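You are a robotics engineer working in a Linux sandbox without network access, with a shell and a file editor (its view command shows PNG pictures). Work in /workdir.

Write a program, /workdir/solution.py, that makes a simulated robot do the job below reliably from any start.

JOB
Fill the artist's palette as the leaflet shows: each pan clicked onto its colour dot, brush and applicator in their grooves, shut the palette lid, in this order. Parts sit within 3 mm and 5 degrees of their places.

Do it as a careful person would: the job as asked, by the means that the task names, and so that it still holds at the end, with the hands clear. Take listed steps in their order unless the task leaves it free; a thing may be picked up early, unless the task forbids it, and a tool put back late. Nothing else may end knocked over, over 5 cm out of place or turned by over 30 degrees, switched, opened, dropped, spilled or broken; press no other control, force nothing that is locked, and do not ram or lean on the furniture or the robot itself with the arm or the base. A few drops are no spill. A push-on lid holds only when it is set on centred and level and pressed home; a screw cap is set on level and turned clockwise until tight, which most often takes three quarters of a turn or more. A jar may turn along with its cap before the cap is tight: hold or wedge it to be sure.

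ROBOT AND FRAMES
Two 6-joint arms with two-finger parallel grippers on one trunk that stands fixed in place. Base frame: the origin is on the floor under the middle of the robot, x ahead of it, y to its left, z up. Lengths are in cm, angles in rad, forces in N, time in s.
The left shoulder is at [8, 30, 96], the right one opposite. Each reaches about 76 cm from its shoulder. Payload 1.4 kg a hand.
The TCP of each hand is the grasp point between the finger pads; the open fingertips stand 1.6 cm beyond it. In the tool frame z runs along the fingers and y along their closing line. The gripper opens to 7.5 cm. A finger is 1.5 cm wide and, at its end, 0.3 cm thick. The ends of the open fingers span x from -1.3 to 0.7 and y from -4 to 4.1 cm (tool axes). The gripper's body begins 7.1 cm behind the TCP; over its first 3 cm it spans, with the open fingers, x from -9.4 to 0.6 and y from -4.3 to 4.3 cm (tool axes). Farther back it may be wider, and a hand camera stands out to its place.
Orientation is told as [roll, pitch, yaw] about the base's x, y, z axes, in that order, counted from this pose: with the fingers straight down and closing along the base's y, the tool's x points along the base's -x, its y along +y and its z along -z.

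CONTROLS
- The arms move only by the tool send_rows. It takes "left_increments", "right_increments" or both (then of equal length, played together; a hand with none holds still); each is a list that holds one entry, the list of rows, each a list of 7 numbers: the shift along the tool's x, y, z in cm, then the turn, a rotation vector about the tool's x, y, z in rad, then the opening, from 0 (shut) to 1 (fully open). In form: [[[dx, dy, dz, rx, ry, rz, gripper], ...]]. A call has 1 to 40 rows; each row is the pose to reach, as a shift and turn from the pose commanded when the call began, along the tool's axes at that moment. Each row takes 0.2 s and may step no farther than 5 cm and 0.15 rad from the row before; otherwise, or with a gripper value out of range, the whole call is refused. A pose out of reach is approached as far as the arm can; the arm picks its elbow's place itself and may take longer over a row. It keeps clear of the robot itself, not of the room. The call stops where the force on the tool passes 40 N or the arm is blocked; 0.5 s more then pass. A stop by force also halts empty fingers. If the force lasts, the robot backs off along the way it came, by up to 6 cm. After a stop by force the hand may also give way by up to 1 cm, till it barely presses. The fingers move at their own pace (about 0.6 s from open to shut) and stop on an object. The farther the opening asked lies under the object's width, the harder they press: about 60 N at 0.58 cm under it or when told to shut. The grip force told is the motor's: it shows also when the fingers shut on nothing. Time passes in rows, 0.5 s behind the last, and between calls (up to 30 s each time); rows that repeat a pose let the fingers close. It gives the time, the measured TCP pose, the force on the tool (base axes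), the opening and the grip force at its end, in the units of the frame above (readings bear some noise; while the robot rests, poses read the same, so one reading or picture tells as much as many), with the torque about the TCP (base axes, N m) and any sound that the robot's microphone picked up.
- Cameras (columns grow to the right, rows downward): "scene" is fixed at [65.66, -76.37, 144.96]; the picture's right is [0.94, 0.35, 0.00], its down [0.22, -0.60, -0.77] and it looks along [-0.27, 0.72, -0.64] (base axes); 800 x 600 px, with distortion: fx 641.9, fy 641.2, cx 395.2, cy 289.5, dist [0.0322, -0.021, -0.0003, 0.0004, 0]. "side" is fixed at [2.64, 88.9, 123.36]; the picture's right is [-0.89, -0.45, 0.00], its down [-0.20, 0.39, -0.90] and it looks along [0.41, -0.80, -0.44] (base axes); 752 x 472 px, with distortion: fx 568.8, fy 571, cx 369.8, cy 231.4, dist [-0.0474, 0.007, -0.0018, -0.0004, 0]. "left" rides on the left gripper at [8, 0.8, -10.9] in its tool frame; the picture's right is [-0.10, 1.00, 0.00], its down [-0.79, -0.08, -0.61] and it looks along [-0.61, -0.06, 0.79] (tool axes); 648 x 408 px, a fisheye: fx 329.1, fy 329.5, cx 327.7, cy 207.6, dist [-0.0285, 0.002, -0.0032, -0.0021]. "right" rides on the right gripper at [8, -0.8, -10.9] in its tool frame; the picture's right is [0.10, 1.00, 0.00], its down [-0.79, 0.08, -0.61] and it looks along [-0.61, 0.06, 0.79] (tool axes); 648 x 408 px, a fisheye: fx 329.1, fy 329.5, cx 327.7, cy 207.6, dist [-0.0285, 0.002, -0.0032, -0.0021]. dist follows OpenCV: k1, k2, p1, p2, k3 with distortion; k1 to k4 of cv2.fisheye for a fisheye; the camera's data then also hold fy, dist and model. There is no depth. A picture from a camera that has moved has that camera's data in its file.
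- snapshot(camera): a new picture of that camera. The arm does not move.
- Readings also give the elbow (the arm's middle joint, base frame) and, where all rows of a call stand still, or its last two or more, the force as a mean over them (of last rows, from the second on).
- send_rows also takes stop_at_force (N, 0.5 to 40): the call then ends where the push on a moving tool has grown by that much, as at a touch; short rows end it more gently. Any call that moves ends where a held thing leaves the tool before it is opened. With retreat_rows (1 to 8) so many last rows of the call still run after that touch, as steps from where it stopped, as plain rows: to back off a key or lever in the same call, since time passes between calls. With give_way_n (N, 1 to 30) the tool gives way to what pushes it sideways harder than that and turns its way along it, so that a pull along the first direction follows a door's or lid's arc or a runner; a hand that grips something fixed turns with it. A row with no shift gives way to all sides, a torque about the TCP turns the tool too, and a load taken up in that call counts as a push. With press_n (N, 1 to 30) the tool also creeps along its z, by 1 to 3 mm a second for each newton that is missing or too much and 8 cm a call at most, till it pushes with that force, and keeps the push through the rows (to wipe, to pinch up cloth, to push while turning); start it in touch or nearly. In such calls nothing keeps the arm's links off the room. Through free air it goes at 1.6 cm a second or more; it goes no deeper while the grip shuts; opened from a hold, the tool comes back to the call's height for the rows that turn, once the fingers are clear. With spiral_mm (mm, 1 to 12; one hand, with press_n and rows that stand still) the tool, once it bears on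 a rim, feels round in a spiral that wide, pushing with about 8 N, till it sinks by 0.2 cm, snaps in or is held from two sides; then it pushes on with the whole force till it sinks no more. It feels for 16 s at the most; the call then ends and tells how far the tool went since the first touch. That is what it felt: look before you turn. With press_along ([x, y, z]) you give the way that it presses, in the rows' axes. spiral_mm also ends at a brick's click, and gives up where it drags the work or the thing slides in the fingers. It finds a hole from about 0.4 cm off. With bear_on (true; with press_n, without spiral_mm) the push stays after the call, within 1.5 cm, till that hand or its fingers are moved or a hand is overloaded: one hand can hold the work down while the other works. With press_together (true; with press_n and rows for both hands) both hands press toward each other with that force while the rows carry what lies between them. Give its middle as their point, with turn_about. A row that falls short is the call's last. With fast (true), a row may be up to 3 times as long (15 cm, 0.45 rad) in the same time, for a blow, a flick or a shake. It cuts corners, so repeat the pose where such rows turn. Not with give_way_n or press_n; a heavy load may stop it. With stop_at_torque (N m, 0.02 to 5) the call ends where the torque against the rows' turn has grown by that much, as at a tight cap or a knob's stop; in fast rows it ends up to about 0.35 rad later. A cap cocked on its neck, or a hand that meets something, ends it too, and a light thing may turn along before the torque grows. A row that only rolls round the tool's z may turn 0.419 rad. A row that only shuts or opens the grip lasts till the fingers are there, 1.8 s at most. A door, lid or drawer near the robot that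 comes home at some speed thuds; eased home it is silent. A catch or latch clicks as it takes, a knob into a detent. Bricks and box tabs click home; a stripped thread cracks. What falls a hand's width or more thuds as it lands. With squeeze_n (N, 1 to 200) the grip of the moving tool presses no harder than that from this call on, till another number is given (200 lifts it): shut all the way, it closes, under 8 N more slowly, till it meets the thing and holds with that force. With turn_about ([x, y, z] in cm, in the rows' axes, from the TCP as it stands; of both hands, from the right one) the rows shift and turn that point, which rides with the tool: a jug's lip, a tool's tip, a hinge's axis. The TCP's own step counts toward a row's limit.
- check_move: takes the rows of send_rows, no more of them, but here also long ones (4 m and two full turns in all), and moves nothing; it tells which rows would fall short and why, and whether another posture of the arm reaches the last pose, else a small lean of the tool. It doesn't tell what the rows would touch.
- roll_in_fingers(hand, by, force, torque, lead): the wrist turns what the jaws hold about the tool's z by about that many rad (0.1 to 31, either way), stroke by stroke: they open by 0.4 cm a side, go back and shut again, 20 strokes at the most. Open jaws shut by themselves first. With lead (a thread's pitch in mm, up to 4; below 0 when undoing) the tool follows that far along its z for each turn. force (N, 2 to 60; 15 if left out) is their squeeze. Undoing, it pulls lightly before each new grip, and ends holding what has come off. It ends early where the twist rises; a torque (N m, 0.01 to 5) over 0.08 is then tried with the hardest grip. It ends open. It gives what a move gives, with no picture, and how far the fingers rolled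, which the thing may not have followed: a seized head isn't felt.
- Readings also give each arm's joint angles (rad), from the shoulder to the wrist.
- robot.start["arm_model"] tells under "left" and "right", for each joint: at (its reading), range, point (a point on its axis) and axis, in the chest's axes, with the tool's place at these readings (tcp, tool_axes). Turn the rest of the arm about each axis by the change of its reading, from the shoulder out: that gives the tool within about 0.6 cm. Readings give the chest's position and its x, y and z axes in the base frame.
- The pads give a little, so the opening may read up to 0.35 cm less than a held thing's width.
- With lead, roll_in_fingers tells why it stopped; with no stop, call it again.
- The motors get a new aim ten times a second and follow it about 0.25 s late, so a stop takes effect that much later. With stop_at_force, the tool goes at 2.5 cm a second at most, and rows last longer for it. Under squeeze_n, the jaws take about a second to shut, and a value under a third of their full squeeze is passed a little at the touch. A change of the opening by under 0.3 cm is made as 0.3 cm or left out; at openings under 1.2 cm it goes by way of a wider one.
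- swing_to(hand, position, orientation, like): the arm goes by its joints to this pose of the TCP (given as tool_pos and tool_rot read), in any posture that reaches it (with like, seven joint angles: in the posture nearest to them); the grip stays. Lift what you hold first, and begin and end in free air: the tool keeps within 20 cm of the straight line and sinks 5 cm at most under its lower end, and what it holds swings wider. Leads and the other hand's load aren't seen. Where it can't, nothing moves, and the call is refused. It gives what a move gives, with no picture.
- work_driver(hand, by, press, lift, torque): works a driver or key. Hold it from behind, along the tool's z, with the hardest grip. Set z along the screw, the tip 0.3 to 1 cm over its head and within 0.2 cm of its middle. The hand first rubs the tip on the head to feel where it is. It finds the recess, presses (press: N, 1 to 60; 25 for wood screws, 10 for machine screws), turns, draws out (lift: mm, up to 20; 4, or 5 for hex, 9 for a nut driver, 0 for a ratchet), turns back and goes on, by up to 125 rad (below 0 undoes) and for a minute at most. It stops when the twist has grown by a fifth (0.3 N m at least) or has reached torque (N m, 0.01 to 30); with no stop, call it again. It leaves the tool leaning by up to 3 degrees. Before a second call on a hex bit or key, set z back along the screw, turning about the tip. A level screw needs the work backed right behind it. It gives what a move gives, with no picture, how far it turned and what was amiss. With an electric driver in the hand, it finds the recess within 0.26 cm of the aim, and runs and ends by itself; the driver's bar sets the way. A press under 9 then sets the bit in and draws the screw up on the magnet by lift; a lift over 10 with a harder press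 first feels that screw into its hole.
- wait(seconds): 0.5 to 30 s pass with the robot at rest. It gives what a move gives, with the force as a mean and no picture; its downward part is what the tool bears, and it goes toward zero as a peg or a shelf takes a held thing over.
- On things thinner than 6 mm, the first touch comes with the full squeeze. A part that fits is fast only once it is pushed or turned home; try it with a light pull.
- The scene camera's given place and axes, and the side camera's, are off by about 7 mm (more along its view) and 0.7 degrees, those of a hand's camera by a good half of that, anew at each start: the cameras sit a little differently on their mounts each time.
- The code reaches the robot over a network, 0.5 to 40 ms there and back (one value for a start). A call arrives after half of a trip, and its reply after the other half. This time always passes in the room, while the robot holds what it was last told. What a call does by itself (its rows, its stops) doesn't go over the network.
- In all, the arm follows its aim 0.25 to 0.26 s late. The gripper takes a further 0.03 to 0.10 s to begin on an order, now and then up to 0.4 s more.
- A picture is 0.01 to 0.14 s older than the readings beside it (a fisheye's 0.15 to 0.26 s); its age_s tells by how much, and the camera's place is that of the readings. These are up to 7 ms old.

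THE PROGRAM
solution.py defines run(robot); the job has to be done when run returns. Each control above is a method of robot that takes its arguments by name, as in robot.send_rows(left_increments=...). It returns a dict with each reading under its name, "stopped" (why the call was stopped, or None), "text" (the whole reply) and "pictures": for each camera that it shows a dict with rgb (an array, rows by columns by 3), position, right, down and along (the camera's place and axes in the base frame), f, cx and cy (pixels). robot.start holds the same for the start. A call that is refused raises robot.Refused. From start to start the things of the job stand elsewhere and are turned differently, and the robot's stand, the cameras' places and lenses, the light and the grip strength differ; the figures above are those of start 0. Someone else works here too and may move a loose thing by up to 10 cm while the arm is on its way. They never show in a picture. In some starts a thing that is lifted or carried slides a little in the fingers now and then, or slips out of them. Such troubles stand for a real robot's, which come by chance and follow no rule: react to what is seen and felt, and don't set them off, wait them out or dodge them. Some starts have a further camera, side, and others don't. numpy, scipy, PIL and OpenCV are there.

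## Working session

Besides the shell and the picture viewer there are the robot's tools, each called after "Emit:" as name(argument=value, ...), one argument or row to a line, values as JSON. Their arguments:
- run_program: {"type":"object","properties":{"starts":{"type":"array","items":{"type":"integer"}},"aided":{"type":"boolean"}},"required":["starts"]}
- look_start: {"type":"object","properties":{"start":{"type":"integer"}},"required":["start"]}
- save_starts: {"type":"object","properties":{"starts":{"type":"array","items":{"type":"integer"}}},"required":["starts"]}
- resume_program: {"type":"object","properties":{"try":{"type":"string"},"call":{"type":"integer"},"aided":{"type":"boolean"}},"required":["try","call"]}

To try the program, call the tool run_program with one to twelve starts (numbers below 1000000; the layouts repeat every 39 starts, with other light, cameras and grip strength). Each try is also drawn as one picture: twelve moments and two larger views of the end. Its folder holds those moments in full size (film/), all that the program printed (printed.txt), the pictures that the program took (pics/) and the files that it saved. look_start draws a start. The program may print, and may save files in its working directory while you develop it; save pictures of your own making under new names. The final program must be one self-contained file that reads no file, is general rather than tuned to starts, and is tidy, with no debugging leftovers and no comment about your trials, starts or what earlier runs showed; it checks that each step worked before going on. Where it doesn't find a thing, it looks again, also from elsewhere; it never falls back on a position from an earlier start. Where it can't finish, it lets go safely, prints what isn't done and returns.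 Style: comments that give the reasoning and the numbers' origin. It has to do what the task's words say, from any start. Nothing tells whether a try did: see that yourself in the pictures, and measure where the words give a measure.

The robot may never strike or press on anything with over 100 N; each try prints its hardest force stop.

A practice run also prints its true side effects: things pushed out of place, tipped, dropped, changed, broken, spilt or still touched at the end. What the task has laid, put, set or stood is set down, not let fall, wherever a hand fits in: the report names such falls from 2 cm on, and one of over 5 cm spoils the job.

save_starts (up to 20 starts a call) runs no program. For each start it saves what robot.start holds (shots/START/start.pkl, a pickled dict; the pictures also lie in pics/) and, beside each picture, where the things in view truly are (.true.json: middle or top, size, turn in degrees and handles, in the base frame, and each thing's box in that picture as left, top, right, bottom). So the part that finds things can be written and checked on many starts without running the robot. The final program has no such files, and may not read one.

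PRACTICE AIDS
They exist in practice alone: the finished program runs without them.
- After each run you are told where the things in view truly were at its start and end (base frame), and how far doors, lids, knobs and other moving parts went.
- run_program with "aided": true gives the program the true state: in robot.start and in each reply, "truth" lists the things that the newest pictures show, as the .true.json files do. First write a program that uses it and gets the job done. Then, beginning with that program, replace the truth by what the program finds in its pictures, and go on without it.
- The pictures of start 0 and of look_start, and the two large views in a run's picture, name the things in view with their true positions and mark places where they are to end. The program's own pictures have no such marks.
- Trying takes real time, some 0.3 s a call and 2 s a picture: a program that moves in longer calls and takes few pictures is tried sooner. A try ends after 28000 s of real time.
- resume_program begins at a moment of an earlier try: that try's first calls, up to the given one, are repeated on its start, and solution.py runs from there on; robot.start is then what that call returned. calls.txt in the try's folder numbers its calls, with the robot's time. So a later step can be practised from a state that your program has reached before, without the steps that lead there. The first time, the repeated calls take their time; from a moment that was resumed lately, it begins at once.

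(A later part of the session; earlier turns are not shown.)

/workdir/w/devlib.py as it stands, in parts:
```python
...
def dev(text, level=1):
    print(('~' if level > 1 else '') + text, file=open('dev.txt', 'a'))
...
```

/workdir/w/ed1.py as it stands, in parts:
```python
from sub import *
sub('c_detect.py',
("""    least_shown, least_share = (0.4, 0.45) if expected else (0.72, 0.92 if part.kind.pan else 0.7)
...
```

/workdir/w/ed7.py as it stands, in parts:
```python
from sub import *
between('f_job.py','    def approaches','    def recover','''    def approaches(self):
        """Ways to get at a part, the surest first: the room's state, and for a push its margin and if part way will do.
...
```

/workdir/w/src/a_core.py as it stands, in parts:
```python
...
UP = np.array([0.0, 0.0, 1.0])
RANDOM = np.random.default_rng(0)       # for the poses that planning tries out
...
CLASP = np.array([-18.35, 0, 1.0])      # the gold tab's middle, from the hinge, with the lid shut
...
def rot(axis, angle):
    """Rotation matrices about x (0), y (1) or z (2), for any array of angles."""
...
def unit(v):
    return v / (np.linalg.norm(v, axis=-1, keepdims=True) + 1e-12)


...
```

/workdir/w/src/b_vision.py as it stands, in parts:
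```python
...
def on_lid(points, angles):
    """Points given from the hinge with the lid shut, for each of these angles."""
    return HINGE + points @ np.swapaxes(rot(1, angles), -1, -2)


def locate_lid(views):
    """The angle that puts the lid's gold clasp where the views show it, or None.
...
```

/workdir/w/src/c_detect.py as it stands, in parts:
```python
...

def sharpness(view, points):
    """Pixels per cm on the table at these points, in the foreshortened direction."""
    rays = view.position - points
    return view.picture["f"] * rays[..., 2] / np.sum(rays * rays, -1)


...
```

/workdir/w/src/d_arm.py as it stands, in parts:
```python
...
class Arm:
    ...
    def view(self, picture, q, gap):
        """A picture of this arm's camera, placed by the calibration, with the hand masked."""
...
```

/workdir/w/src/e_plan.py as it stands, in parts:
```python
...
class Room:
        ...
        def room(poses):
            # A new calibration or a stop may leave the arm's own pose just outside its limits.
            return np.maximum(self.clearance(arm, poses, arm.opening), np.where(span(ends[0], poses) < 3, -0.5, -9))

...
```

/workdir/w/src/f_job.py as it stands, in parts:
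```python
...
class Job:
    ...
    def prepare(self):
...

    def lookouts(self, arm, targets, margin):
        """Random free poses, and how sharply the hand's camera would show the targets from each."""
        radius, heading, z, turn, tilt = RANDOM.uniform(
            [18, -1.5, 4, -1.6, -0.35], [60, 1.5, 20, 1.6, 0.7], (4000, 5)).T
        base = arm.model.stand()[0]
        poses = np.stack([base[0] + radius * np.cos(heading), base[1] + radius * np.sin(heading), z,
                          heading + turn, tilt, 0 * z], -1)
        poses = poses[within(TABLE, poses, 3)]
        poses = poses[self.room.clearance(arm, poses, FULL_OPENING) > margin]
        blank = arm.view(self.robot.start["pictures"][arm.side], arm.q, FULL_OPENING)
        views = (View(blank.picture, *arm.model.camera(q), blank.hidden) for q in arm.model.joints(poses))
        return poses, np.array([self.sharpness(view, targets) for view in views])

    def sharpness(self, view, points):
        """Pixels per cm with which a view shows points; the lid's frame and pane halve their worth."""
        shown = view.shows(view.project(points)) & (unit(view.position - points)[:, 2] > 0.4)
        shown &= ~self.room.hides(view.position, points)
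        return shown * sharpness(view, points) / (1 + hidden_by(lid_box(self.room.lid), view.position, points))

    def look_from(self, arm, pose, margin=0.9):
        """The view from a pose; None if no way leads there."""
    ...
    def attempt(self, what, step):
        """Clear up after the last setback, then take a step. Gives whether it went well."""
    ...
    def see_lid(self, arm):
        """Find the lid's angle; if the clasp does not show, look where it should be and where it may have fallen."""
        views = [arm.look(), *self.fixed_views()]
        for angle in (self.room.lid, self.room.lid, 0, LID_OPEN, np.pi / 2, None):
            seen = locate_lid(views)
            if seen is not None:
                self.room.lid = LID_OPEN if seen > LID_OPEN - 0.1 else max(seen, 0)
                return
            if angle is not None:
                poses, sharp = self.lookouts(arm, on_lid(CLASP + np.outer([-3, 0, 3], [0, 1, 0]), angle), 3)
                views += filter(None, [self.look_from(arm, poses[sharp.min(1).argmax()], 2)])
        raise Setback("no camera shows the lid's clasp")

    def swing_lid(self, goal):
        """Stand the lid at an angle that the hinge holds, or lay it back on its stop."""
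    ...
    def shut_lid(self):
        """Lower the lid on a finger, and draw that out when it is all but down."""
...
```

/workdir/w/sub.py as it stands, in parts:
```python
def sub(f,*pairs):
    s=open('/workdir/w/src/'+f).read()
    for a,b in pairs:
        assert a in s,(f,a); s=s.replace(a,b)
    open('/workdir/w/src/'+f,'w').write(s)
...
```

View /workdir/w/m.png

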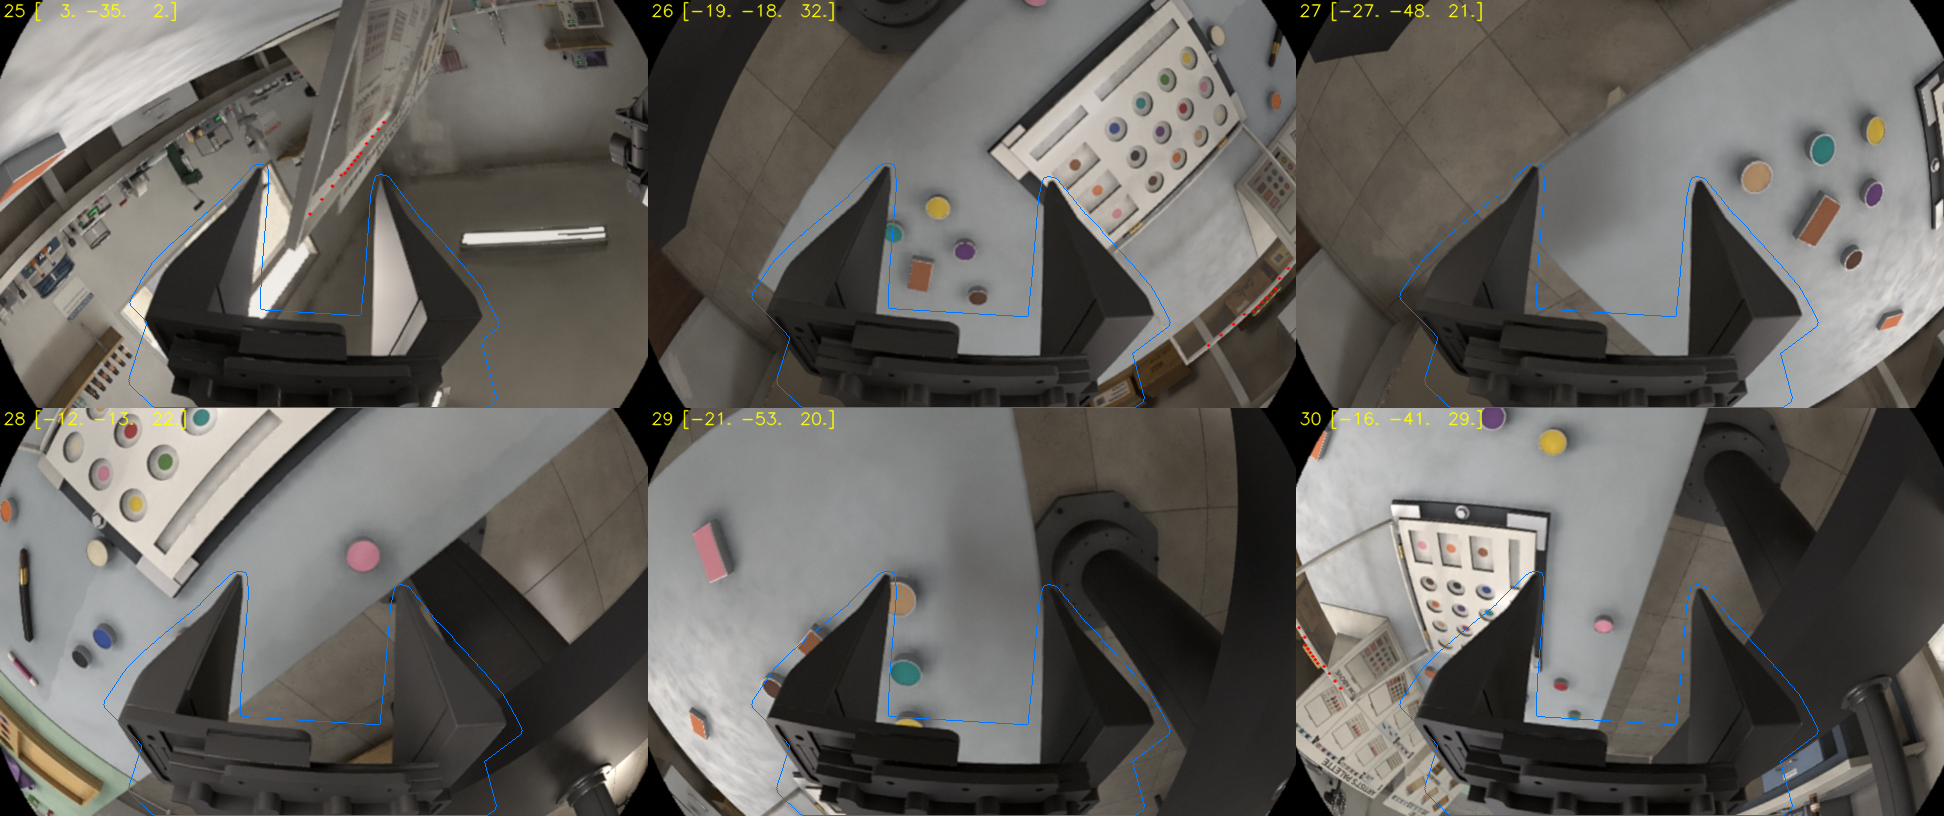

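```bash
cd /workdir/w && cat > ed8.py <<'E'
from sub import *
sub('c_detect.py',
('''def sharpness(view, points):
    """Pixels per cm on the table at these points, in the foreshortened direction."""
    rays = view.position - points
    return view.picture["f"] * rays[..., 2] / np.sum(rays * rays, -1)
''','''def sharpness(view, points, normal=UP):
    """Pixels per cm on a surface at these points, in the foreshortened direction."""
    rays = view.position - points
    return view.picture["f"] * (rays @ normal) / np.sum(rays * rays, -1)
'''))
sub('f_job.py',
('''    def lookouts(self, arm, targets, margin):
        """Random free poses, and how sharply the hand's camera would show the targets from each."""
        radius, heading, z, turn, tilt = RANDOM.uniform(
            [18, -1.5, 4, -1.6, -0.35], [60, 1.5, 20, 1.6, 0.7], (4000, 5)).T
''','''    def lookouts(self, arm, targets, margin, lean=0.0):
        """Random free poses, and how sharply each would show targets that face up, or lean toward the robot."""
        radius, heading, z, turn, tilt = RANDOM.uniform(
            [18, -1.5, 4, -1.6, lean - 0.35], [60, 1.5, 20, 1.6, lean + 0.7], (4000, 5)).T
'''),
("np.array([self.sharpness(view, targets) for view in views])","np.array([self.sharpness(view, targets, rot(1, -lean) @ UP) for view in views])"),
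("    def sharpness(self, view, points):","    def sharpness(self, view, points, normal=UP):"),
("(unit(view.position - points)[:, 2] > 0.4)","(unit(view.position - points) @ normal > 0.4)"),
("shown * sharpness(view, points) /","shown * sharpness(view, points, normal) /"),
("""                poses, sharp = self.lookouts(arm, on_lid(CLASP + np.outer([-3, 0, 3], [0, 1, 0]), angle), 3)
""","""                clasp = on_lid(CLASP + np.outer([-5, 0, 5], [0, 1, 0]), angle)
                poses, sharp = self.lookouts(arm, clasp, 3, min(angle, 0.6))
"""))
E
python ed8.py; cat > e9.py <<'E'
def _work(self):
    self.prepare()
    for goal,arm in ((130,0),(130,1),(100,0),(73,1),(73,0),(130,1),(0,0)):
        arm=self.arms[arm]
        if goal==0: self.shut_lid()
        else: self.attempt('swing',lambda: self.swing_lid(np.radians(goal)))
        for _ in range(3):
            clasp = on_lid(CLASP + np.outer([-5, 0, 5], [0, 1, 0]), self.room.lid)
            poses, sharp = self.lookouts(arm, clasp, 3, min(self.room.lid, 0.6))
            v=self.look_from(arm, poses[sharp.min(1).argmax()], 2)
            dev(f"TEST lid {np.degrees(self.room.lid):.0f} {arm.side} sharp {sharp.min(1).max():.1f} n {(sharp.min(1)>0).sum()} {poses[sharp.min(1).argmax()]}")
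            if v: locate_lid([v])
Job.work=_work
def run(robot):
    job=Job(robot); job.attempt("stopped",job.work); job.attempt("w",job.withdraw); print('shut',job.shut)
E
cd .. && python w/build.py dev w/e9.py
```

```text
2198 lines
```

Emit:
run_program(
  starts=[68,9],
)

```text
start 68: the program ran to its end; ended at 492 s after 187 calls; force stops 0; side effects: none; picture: runs/024_start68/film.png
truly, at the start (base frame, cm): palette brush middle [56.9, 34.4, 74.6], turned -69.0 degrees; shadow applicator middle [55.0, 48.8, 74.5], turned 174.0 degrees; cream eye shadow pan middle [49.9, 21.0, 74.5], turned -145.0 degrees; beige eye shadow pan middle [38.9, -29.7, 74.5], turned 24.0 degrees; orange eye shadow pan middle [63.7, 26.3, 74.5], turned -154.0 degrees; brown eye shadow pan middle [54.0, -23.7, 74.5], turned 74.0 degrees; pink eye shadow pan middle [33.4, 5.5, 74.5], turned 159.0 degrees; red eye shadow pan middle [38.0, 22.1, 74.5], turned -92.0 degrees; purple eye shadow pan middle [47.9, -19.6, 74.5], turned 104.0 degrees; black eye shadow pan middle [46.5, 34.8, 74.5], turned -149.0 degrees; yellow eye shadow pan middle [42.0, -17.5, 74.5], turned -93.0 degrees; green eye shadow pan middle [34.8, 33.4, 74.5], turned 104.0 degrees; teal eye shadow pan middle [40.3, -23.6, 74.5], turned 6.0 degrees; blue eye shadow pan middle [45.2, 29.1, 74.5], turned -51.0 degrees; pink blusher pan middle [74.3, -11.2, 74.5], turned -160.0 degrees; orange blusher pan middle [73.5, -18.1, 74.5], turned 40.0 degrees
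truly, at the end (base frame, cm): palette brush middle [56.9, 34.4, 74.6], turned -69.0 degrees; shadow applicator middle [55.0, 48.8, 74.5], turned 174.0 degrees; cream eye shadow pan middle [49.9, 21.0, 74.5], turned -145.0 degrees; beige eye shadow pan middle [38.9, -29.7, 74.5], turned 24.0 degrees; orange eye shadow pan middle [63.7, 26.3, 74.5], turned -154.0 degrees; brown eye shadow pan middle [54.0, -23.7, 74.5], turned 74.0 degrees; pink eye shadow pan middle [33.4, 5.5, 74.5], turned 159.0 degrees; red eye shadow pan middle [38.0, 22.1, 74.5], turned -92.0 degrees; purple eye shadow pan middle [47.9, -19.6, 74.5], turned 104.0 degrees; black eye shadow pan middle [46.5, 34.8, 74.5], turned -149.0 degrees; yellow eye shadow pan middle [42.0, -17.5, 74.5], turned -93.0 degrees; green eye shadow pan middle [34.8, 33.4, 74.5], turned 104.0 degrees; teal eye shadow pan middle [40.3, -23.6, 74.5], turned 6.0 degrees; blue eye shadow pan middle [45.2, 29.1, 74.5], turned -51.0 degrees; pink blusher pan middle [74.3, -11.2, 74.5], turned -160.0 degrees; orange blusher pan middle [73.5, -18.1, 74.5], turned 40.0 degrees
shut True

start 9: the program ran to its end; ended at 503 s after 188 calls; force stops 0; side effects: none; picture: runs/024_start9/film.png
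truly, at the start (base frame, cm): palette brush middle [44.2, 41.5, 74.6], turned -87.0 degrees; shadow applicator middle [43.8, 29.0, 74.5], turned 8.0 degrees; cream eye shadow pan middle [26.3, 24.7, 74.5], turned -86.0 degrees; beige eye shadow pan middle [47.5, -16.6, 74.5], turned -114.0 degrees; orange eye shadow pan middle [20.3, 17.2, 74.5], turned -58.0 degrees; brown eye shadow pan middle [47.7, -25.8, 74.5], turned 41.0 degrees; pink eye shadow pan middle [35.4, -15.0, 74.5], turned 91.0 degrees; red eye shadow pan middle [34.4, 24.0, 74.5], turned 73.0 degrees; purple eye shadow pan middle [54.3, -17.0, 74.5], turned -99.0 degrees; black eye shadow pan middle [37.7, 34.7, 74.5], turned 146.0 degrees; yellow eye shadow pan middle [52.7, -31.9, 74.5], turned -19.0 degrees; green eye shadow pan middle [29.5, 29.8, 74.5], turned 16.0 degrees; teal eye shadow pan middle [46.5, -34.7, 74.5], turned -127.0 degrees; blue eye shadow pan middle [21.6, 41.1, 74.5], turned -132.0 degrees; pink blusher pan middle [24.9, -23.6, 74.5], turned 34.0 degrees; orange blusher pan middle [28.9, -30.6, 74.5], turned 114.0 degrees
truly, at the end (base frame, cm): palette brush middle [44.2, 41.5, 74.6], turned -87.0 degrees; shadow applicator middle [43.8, 29.0, 74.5], turned 8.0 degrees; cream eye shadow pan middle [26.3, 24.7, 74.5], turned -86.0 degrees; beige eye shadow pan middle [47.5, -16.6, 74.5], turned -114.0 degrees; orange eye shadow pan middle [20.3, 17.2, 74.5], turned -58.0 degrees; brown eye shadow pan middle [47.7, -25.8, 74.5], turned 41.0 degrees; pink eye shadow pan middle [35.4, -15.0, 74.5], turned 91.0 degrees; red eye shadow pan middle [34.4, 24.0, 74.5], turned 73.0 degrees; purple eye shadow pan middle [54.3, -17.0, 74.5], turned -99.0 degrees; black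 eye shadow pan middle [37.7, 34.7, 74.5], turned 146.0 degrees; yellow eye shadow pan middle [52.7, -31.9, 74.5], turned -19.0 degrees; green eye shadow pan middle [29.5, 29.8, 74.5], turned 16.0 degrees; teal eye shadow pan middle [46.5, -34.7, 74.5], turned -127.0 degrees; blue eye shadow pan middle [21.6, 41.1, 74.5], turned -132.0 degrees; pink blusher pan middle [24.9, -23.6, 74.5], turned 34.0 degrees; orange blusher pan middle [28.9, -30.6, 74.5], turned 114.0 degrees
shut True
```

```bash
cd /workdir && for s in 68 9; do echo == $s; grep "^TEST\|clasp\|rival\|^lid\|SETB" runs/024_start$s/dev.txt | awk '/^TEST|^lid/{printf "\n"} {printf "%s ", $0}' | sed 's/  */ /g' | cut -c1-170; done
```

```text
== 68

TEST lid 130 left sharp 7.6 n 249 [ -0.93 -18.68 17.61 -0.6 0.57 0. ] clasp 127.7 score 0.50 ~ rival -3.0 0.00 
TEST lid 130 left sharp 8.5 n 243 [10.52 -2.2 18.12 0.17 0.81 0. ] clasp 128.5 score 0.49 ~ rival -3.0 0.00 
TEST lid 130 left sharp 8.0 n 217 [ 2.24 -16.32 17.23 -0.63 0.66 0. ] clasp 128.8 score 0.50 ~ rival -3.0 0.00 
TEST lid 130 right sharp 6.1 n 204 [ -4.46 -15.57 18.93 0.18 0.42 0. ] clasp 128.8 score 0.38 ~ rival 51.5 0.00 
TEST lid 130 right sharp 5.8 n 171 [ -5.38 -15.55 17.42 0.18 0.45 0. ] clasp 129.0 score 0.35 ~ rival 48.2 0.01 
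TEST lid 130 right sharp 6.4 n 163 [ -4.94 -25.01 16.79 -0.7 0.39 0. ] clasp 128.0 score 0.42 ~ rival -3.0 0.00 
lid 130 to 97: right [ 17.15 -20.04 10.98 0.92 1.6 0.48] clasp 96.5 score 0.02 ~ rival -3.0 0.00 clasp 102.0 score 0.47 ~ rival 109.0 0.37 clasp 100.2 score 0.87 ~ rival 
TEST lid 103 left sharp 7.9 n 99 [-10.64 -1.11 18.77 0.94 0.29 0. ] clasp 95.8 score 0.50 ~ rival 116.5 0.50 
TEST lid 103 left sharp 8.2 n 86 [ 3.54 -12.22 18.3 0.27 0.73 0. ] clasp 97.8 score 0.46 ~ rival 90.2 0.43 
TEST lid 103 left sharp 8.6 n 94 [ 2.3 -8.55 19.82 0.44 0.78 0. ] clasp 88.8 score 0.44 ~ rival 111.5 0.37 
lid 103 to 70: left [11.4 1.01 15.71 -1.19 1.01 -3.03] clasp -3.0 score 0.00 ~ rival -3.0 0.00 clasp 74.0 score 0.46 ~ rival -3.0 0.00 
TEST lid 74 right sharp 7.6 n 52 [ -3.77 -10.56 18.24 0.57 0.77 0. ] clasp 44.5 score 0.02 ~ rival -3.0 0.00 
TEST lid 74 right sharp 10.7 n 36 [ -6.47 -21.95 19.92 -0.69 0.51 0. ] clasp 75.0 score 0.50 ~ rival -3.0 0.00 
TEST lid 74 right sharp 7.3 n 48 [-7.86 -7.95 17.32 -0.16 0.76 0. ] clasp 74.5 score 0.50 ~ rival 115.5 0.40 
TEST lid 74 left sharp 10.7 n 67 [-4.01 -2.43 19.16 0.99 0.83 0. ] clasp 75.2 score 0.46 ~ rival -3.0 0.00 
TEST lid 74 left sharp 7.7 n 59 [-16.75 -19.87 19.36 -0.59 0.43 0. ] clasp 75.2 score 0.50 ~ rival 132.2 0.42 
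TEST lid 74 left sharp 8.6 n 50 [-5.96 -8.65 18.61 -0.07 0.72 0. ] clasp 75.0 score 0.50 ~ rival 124.8 0.36 
lid 74 to 130: right [ 3.66 -19.95 15.17 1.1 1.63 0.34] clasp -3.0 score 0.00 ~ rival -3.0 0.00 clasp 129.5 score 0.43 ~ rival -3.0 0.00 
TEST lid 130 right sharp 6.2 n 180 [-2.81 -7.63 18.55 0.19 0.72 0. ] clasp -3.0 score 0.00 ~ rival -3.0 0.00 
TEST lid 130 right sharp 6.3 n 208 [ -0.81 -14.91 19.13 0.14 0.64 0. ] clasp 129.0 score 0.40 ~ rival 50.0 0.03 
TEST lid 130 right sharp 6.4 n 194 [ -0.47 -10.65 18.93 0.96 0.7 0. ] clasp 129.5 score 0.42 ~ rival -3.0 0.00 
lid 130 to 70: left [17.69 0.39 11.63 -0.99 1.55 -0.12] clasp 70.5 score 0.29 ~ rival -3.0 0.00 
lid 70 to 10: right [ 2.62 -19.92 14.86 0.42 0.82 -1.37] clasp 0.5 score 0.37 ~ rival -3.0 0.00 
TEST lid 0 left sharp 15.4 n 341 [-12.27 -2.24 5.11 0.9 0.17 0. ] clasp -3.0 score 0.35 ~ rival -3.0 0.00 
TEST lid 0 left sharp 14.3 n 383 [-13.17 -17.09 4.31 -0.61 0.02 0. ] clasp -2.8 score 0.35 ~ rival -3.0 0.00 
TEST lid 0 left sharp 13.8 n 409 [ -9.58 -13.06 7.02 -1.58 -0.06 0. ] clasp 2.8 score 0.41 ~ rival 9.8 0.37 
== 9

TEST lid 130 left sharp 13.6 n 172 [ 14.64 -12.07 15.76 -0.31 0.4 0. ] clasp -3.0 score 0.00 ~ rival -3.0 0.00 
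TEST lid 130 left sharp 18.5 n 191 [23.94 -6.21 19.52 0.46 1.22 0. ] clasp -3.0 score 0.00 ~ rival -3.0 0.00 
TEST lid 130 left sharp 16.1 n 182 [ 17.47 -17.69 19.68 -0.47 0.85 0. ] clasp 133.2 score 0.45 ~ rival 104.2 0.24 
TEST lid 130 right sharp 12.0 n 166 [ 14.99 -13.62 19.47 -0.39 0.89 0. ] clasp 129.5 score 0.43 ~ rival -3.0 0.00 
TEST lid 130 right sharp 10.0 n 161 [ 12.07 -11.98 19.56 0.23 0.56 0. ] clasp 129.0 score 0.47 ~ rival 107.5 0.28 
TEST lid 130 right sharp 9.7 n 153 [14.01 -9.74 16.03 0.4 0.76 0. ] clasp 129.2 score 0.45 ~ rival -3.0 0.00 
lid 130 to 97: right [ 18.05 -20.51 12.05 1.24 1.58 0.45] clasp -3.0 score 0.00 ~ rival -3.0 0.00 clasp 104.0 score 0.50 ~ rival 111.0 0.48 clasp 121.8 score 0.50 ~ rival
TEST lid 99 left sharp 11.2 n 55 [ 4.2 -13.05 19.11 -0.68 0.6 0. ] clasp 130.8 score 0.24 ~ rival 81.5 0.05 
TEST lid 99 left sharp 21.8 n 64 [18.13 -7.08 17.98 0.19 0.75 0. ] clasp 98.8 score 0.47 ~ rival -3.0 0.00 
TEST lid 99 left sharp 8.2 n 44 [ -5.93 -18.8 19.98 -0.77 0.8 0. ] clasp 102.0 score 0.48 ~ rival 92.5 0.44 
lid 99 to 70: left [10.36 1.21 16.15 -1.14 0.21 0.49] clasp 76.0 score 0.39 ~ rival -3.0 0.00 
TEST lid 76 right sharp 15.8 n 31 [ 8.61 -15.61 19.97 -0.12 0.46 0. ] clasp 76.0 score 0.49 ~ rival 93.8 0.08 
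TEST lid 76 right sharp 12.9 n 38 [ 9.78 -14.24 18.5 0.06 0.74 0. ] clasp 76.5 score 0.44 ~ rival -3.0 0.00 
TEST lid 76 right sharp 12.7 n 40 [-3.33 -0.61 18.89 0.57 0.54 0. ] clasp 76.2 score 0.46 ~ rival -3.0 0.00 
TEST lid 76 left sharp 24.6 n 29 [10.61 -8.38 16.23 0.12 0.4 0. ] clasp 75.8 score 0.50 ~ rival -3.0 0.00 
TEST lid 76 left sharp 14.0 n 35 [11.42 -5.6 18.89 -0.07 0.39 0. ] clasp 76.0 score 0.44 ~ rival -3.0 0.00 
TEST lid 76 left sharp 9.4 n 34 [ -2.22 -20.99 18.7 -0.34 0.83 0. ] clasp 76.5 score 0.47 ~ rival 124.0 0.02 
lid 76 to 130: right [ 4.08 -19.96 15.28 1.55 1.48 0.14] clasp -3.0 score 0.00 ~ rival -3.0 0.00 clasp 131.5 score 0.46 ~ rival -3.0 0.00 
TEST lid 130 right sharp 10.4 n 173 [ 13.17 -17.22 17.83 -0.35 0.82 0. ] clasp 130.8 score 0.43 ~ rival -3.0 0.00 
TEST lid 130 right sharp 11.6 n 179 [ 14.59 -11.42 18.17 -0.18 0.82 0. ] clasp 129.5 score 0.44 ~ rival -3.0 0.00 
TEST lid 130 right sharp 9.4 n 159 [ 14.82 -18.62 18.28 -0.15 0.8 0. ] clasp 129.8 score 0.46 ~ rival -3.0 0.00 
lid 130 to 70: right [ 14.84 -20.11 8.24 1.72 0.92 3.35] clasp -3.0 score 0.00 ~ rival -3.0 0.00 clasp 77.2 score 0.48 ~ rival -3.0 0.00 
lid 77 to 10: left [ 4.33 0.92 15.26 -1.1 0.85 -2. ] clasp -3.0 score 0.00 ~ rival -3.0 0.00 clasp -2.5 score 0.37 ~ rival -3.0 0.00 
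TEST lid 0 left sharp 15.5 n 419 [-12.09 -11.93 4.85 -0.52 -0.21 0. ] clasp 0.8 score 0.38 ~ rival -3.0 0.00 
TEST lid 0 left sharp 16.3 n 400 [ -9.82 -14.35 5.41 -0.45 -0.12 0. ] clasp 3.5 score 0.15 ~ rival -3.0 0.00 
TEST lid 0 left sharp 16.3 n 389 [ -5.84 -12.42 6.05 0.06 0.11 0. ] clasp 0.8 score 0.44 ~ rival -3.0 0.00 
```

```bash
cd /workdir; ls; ls w; wc -l w/src/*.py; cat w/build.py; ls runs | tail -20
```

```text
pics
runs
shots
solution.py
start0
w
BB.pkl
FX.pkl
O.pkl
R.npy
T.pkl
ba.py
ba0.pkl
build.py
c0.png
c1.png
calA.pkl
calA.py
calB.py
colst.py
dead.py
devlib.py
e1.py
e2.py
e3.py
e4.py
e5.py
e6.py
e7.py
e8.py
e9.py
ed.py
ed1.py
ed2.py
ed20.py
ed21.py
ed22.py
ed3.py
ed30.py
ed31.py
ed32.py
ed4.py
ed5.py
ed6.py
ed7.py
ed8.py
far.py
fing.py
fk0.py
geo.py
gr.py
kin0.py
lay.py
leaf.txt
lg.sh
lid2.py
lid3.py
lidm.py
m.png
m0.png
m1.png
mont.py
off.py
org.py
p1.py
p10.py
p11.py
p12.py
p13.py
p14.py
p15.py
p16.py
p17.py
p18.py
p19.py
p2.py
p3.py
p4.py
p5.py
p6.py
p7.py
p8.py
p9.py
pal.py
palpos.pkl
q1.py
q10.py
q11.py
q12.py
q13.py
q14.py
q15.py
q16.py
q17.py
q18.py
q19.py
q2.py
q20.py
q21.py
q22.py
q23.py
q24.py
q25.py
q26.py
q27.py
q28.py
q29.py
q3.py
q4.py
q5.py
q6.py
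q7.py
q8.py
q9.py
rim.py
src
src_013
src_016
src_017
src_019
stat.py
stk.py
sub.py
t1.pkl
t1.py
t10.py
t11.py
t2.py
t3.py
t4.py
t5.py
t6.py
t7.py
t8.py
t9.py
v1.py
v2.py
x1.py
x2.py
x3.py
x4.py
x5.py
x6.py
x7.py
x8.py
xlib.py
   256 w/src/a_core.py
   332 w/src/b_vision.py
   224 w/src/c_detect.py
   234 w/src/d_arm.py
   421 w/src/e_plan.py
   638 w/src/f_job.py
     9 w/src/z_run.py
  2114 total
"""build.py dev [extra.py] | final"""
import sys,glob,re
src=''.join(open(f).read().rstrip('\n')+'\n\n\n' for f in sorted(glob.glob('/workdir/w/src/[a-z]_*.py'))).rstrip('\n')+'\n'
if sys.argv[1]=='dev':
    src+='\n\n'+open('/workdir/w/devlib.py').read()+''.join('\n'+open(f).read() for f in sys.argv[2:])+'\n_run = run\ndef run(robot):\n    try: _run(DevRobot(robot))\n    except Exception: dev(traceback.format_exc()); print(traceback.format_exc())\n    finally: dev_save(DEVJOB[0])\n'
else:
    src=''.join(l for l in src.splitlines(True) if not l.rstrip().endswith('#dev'))
    assert 'dev' not in re.sub(r'deviation','',src)
compile(src,'solution.py','exec'); open('/workdir/solution.py','w').write(src); print(len(src.splitlines()),'lines')
019_start80
019_start91
019_start97
020_start25
020_start9
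021_start9
022_start128
022_start144
022_start146
022_start49
022_start59
022_start62
022_start65
022_start75
023_start107
023_start146
023_start68
023_start75
024_start68
024_start9
```

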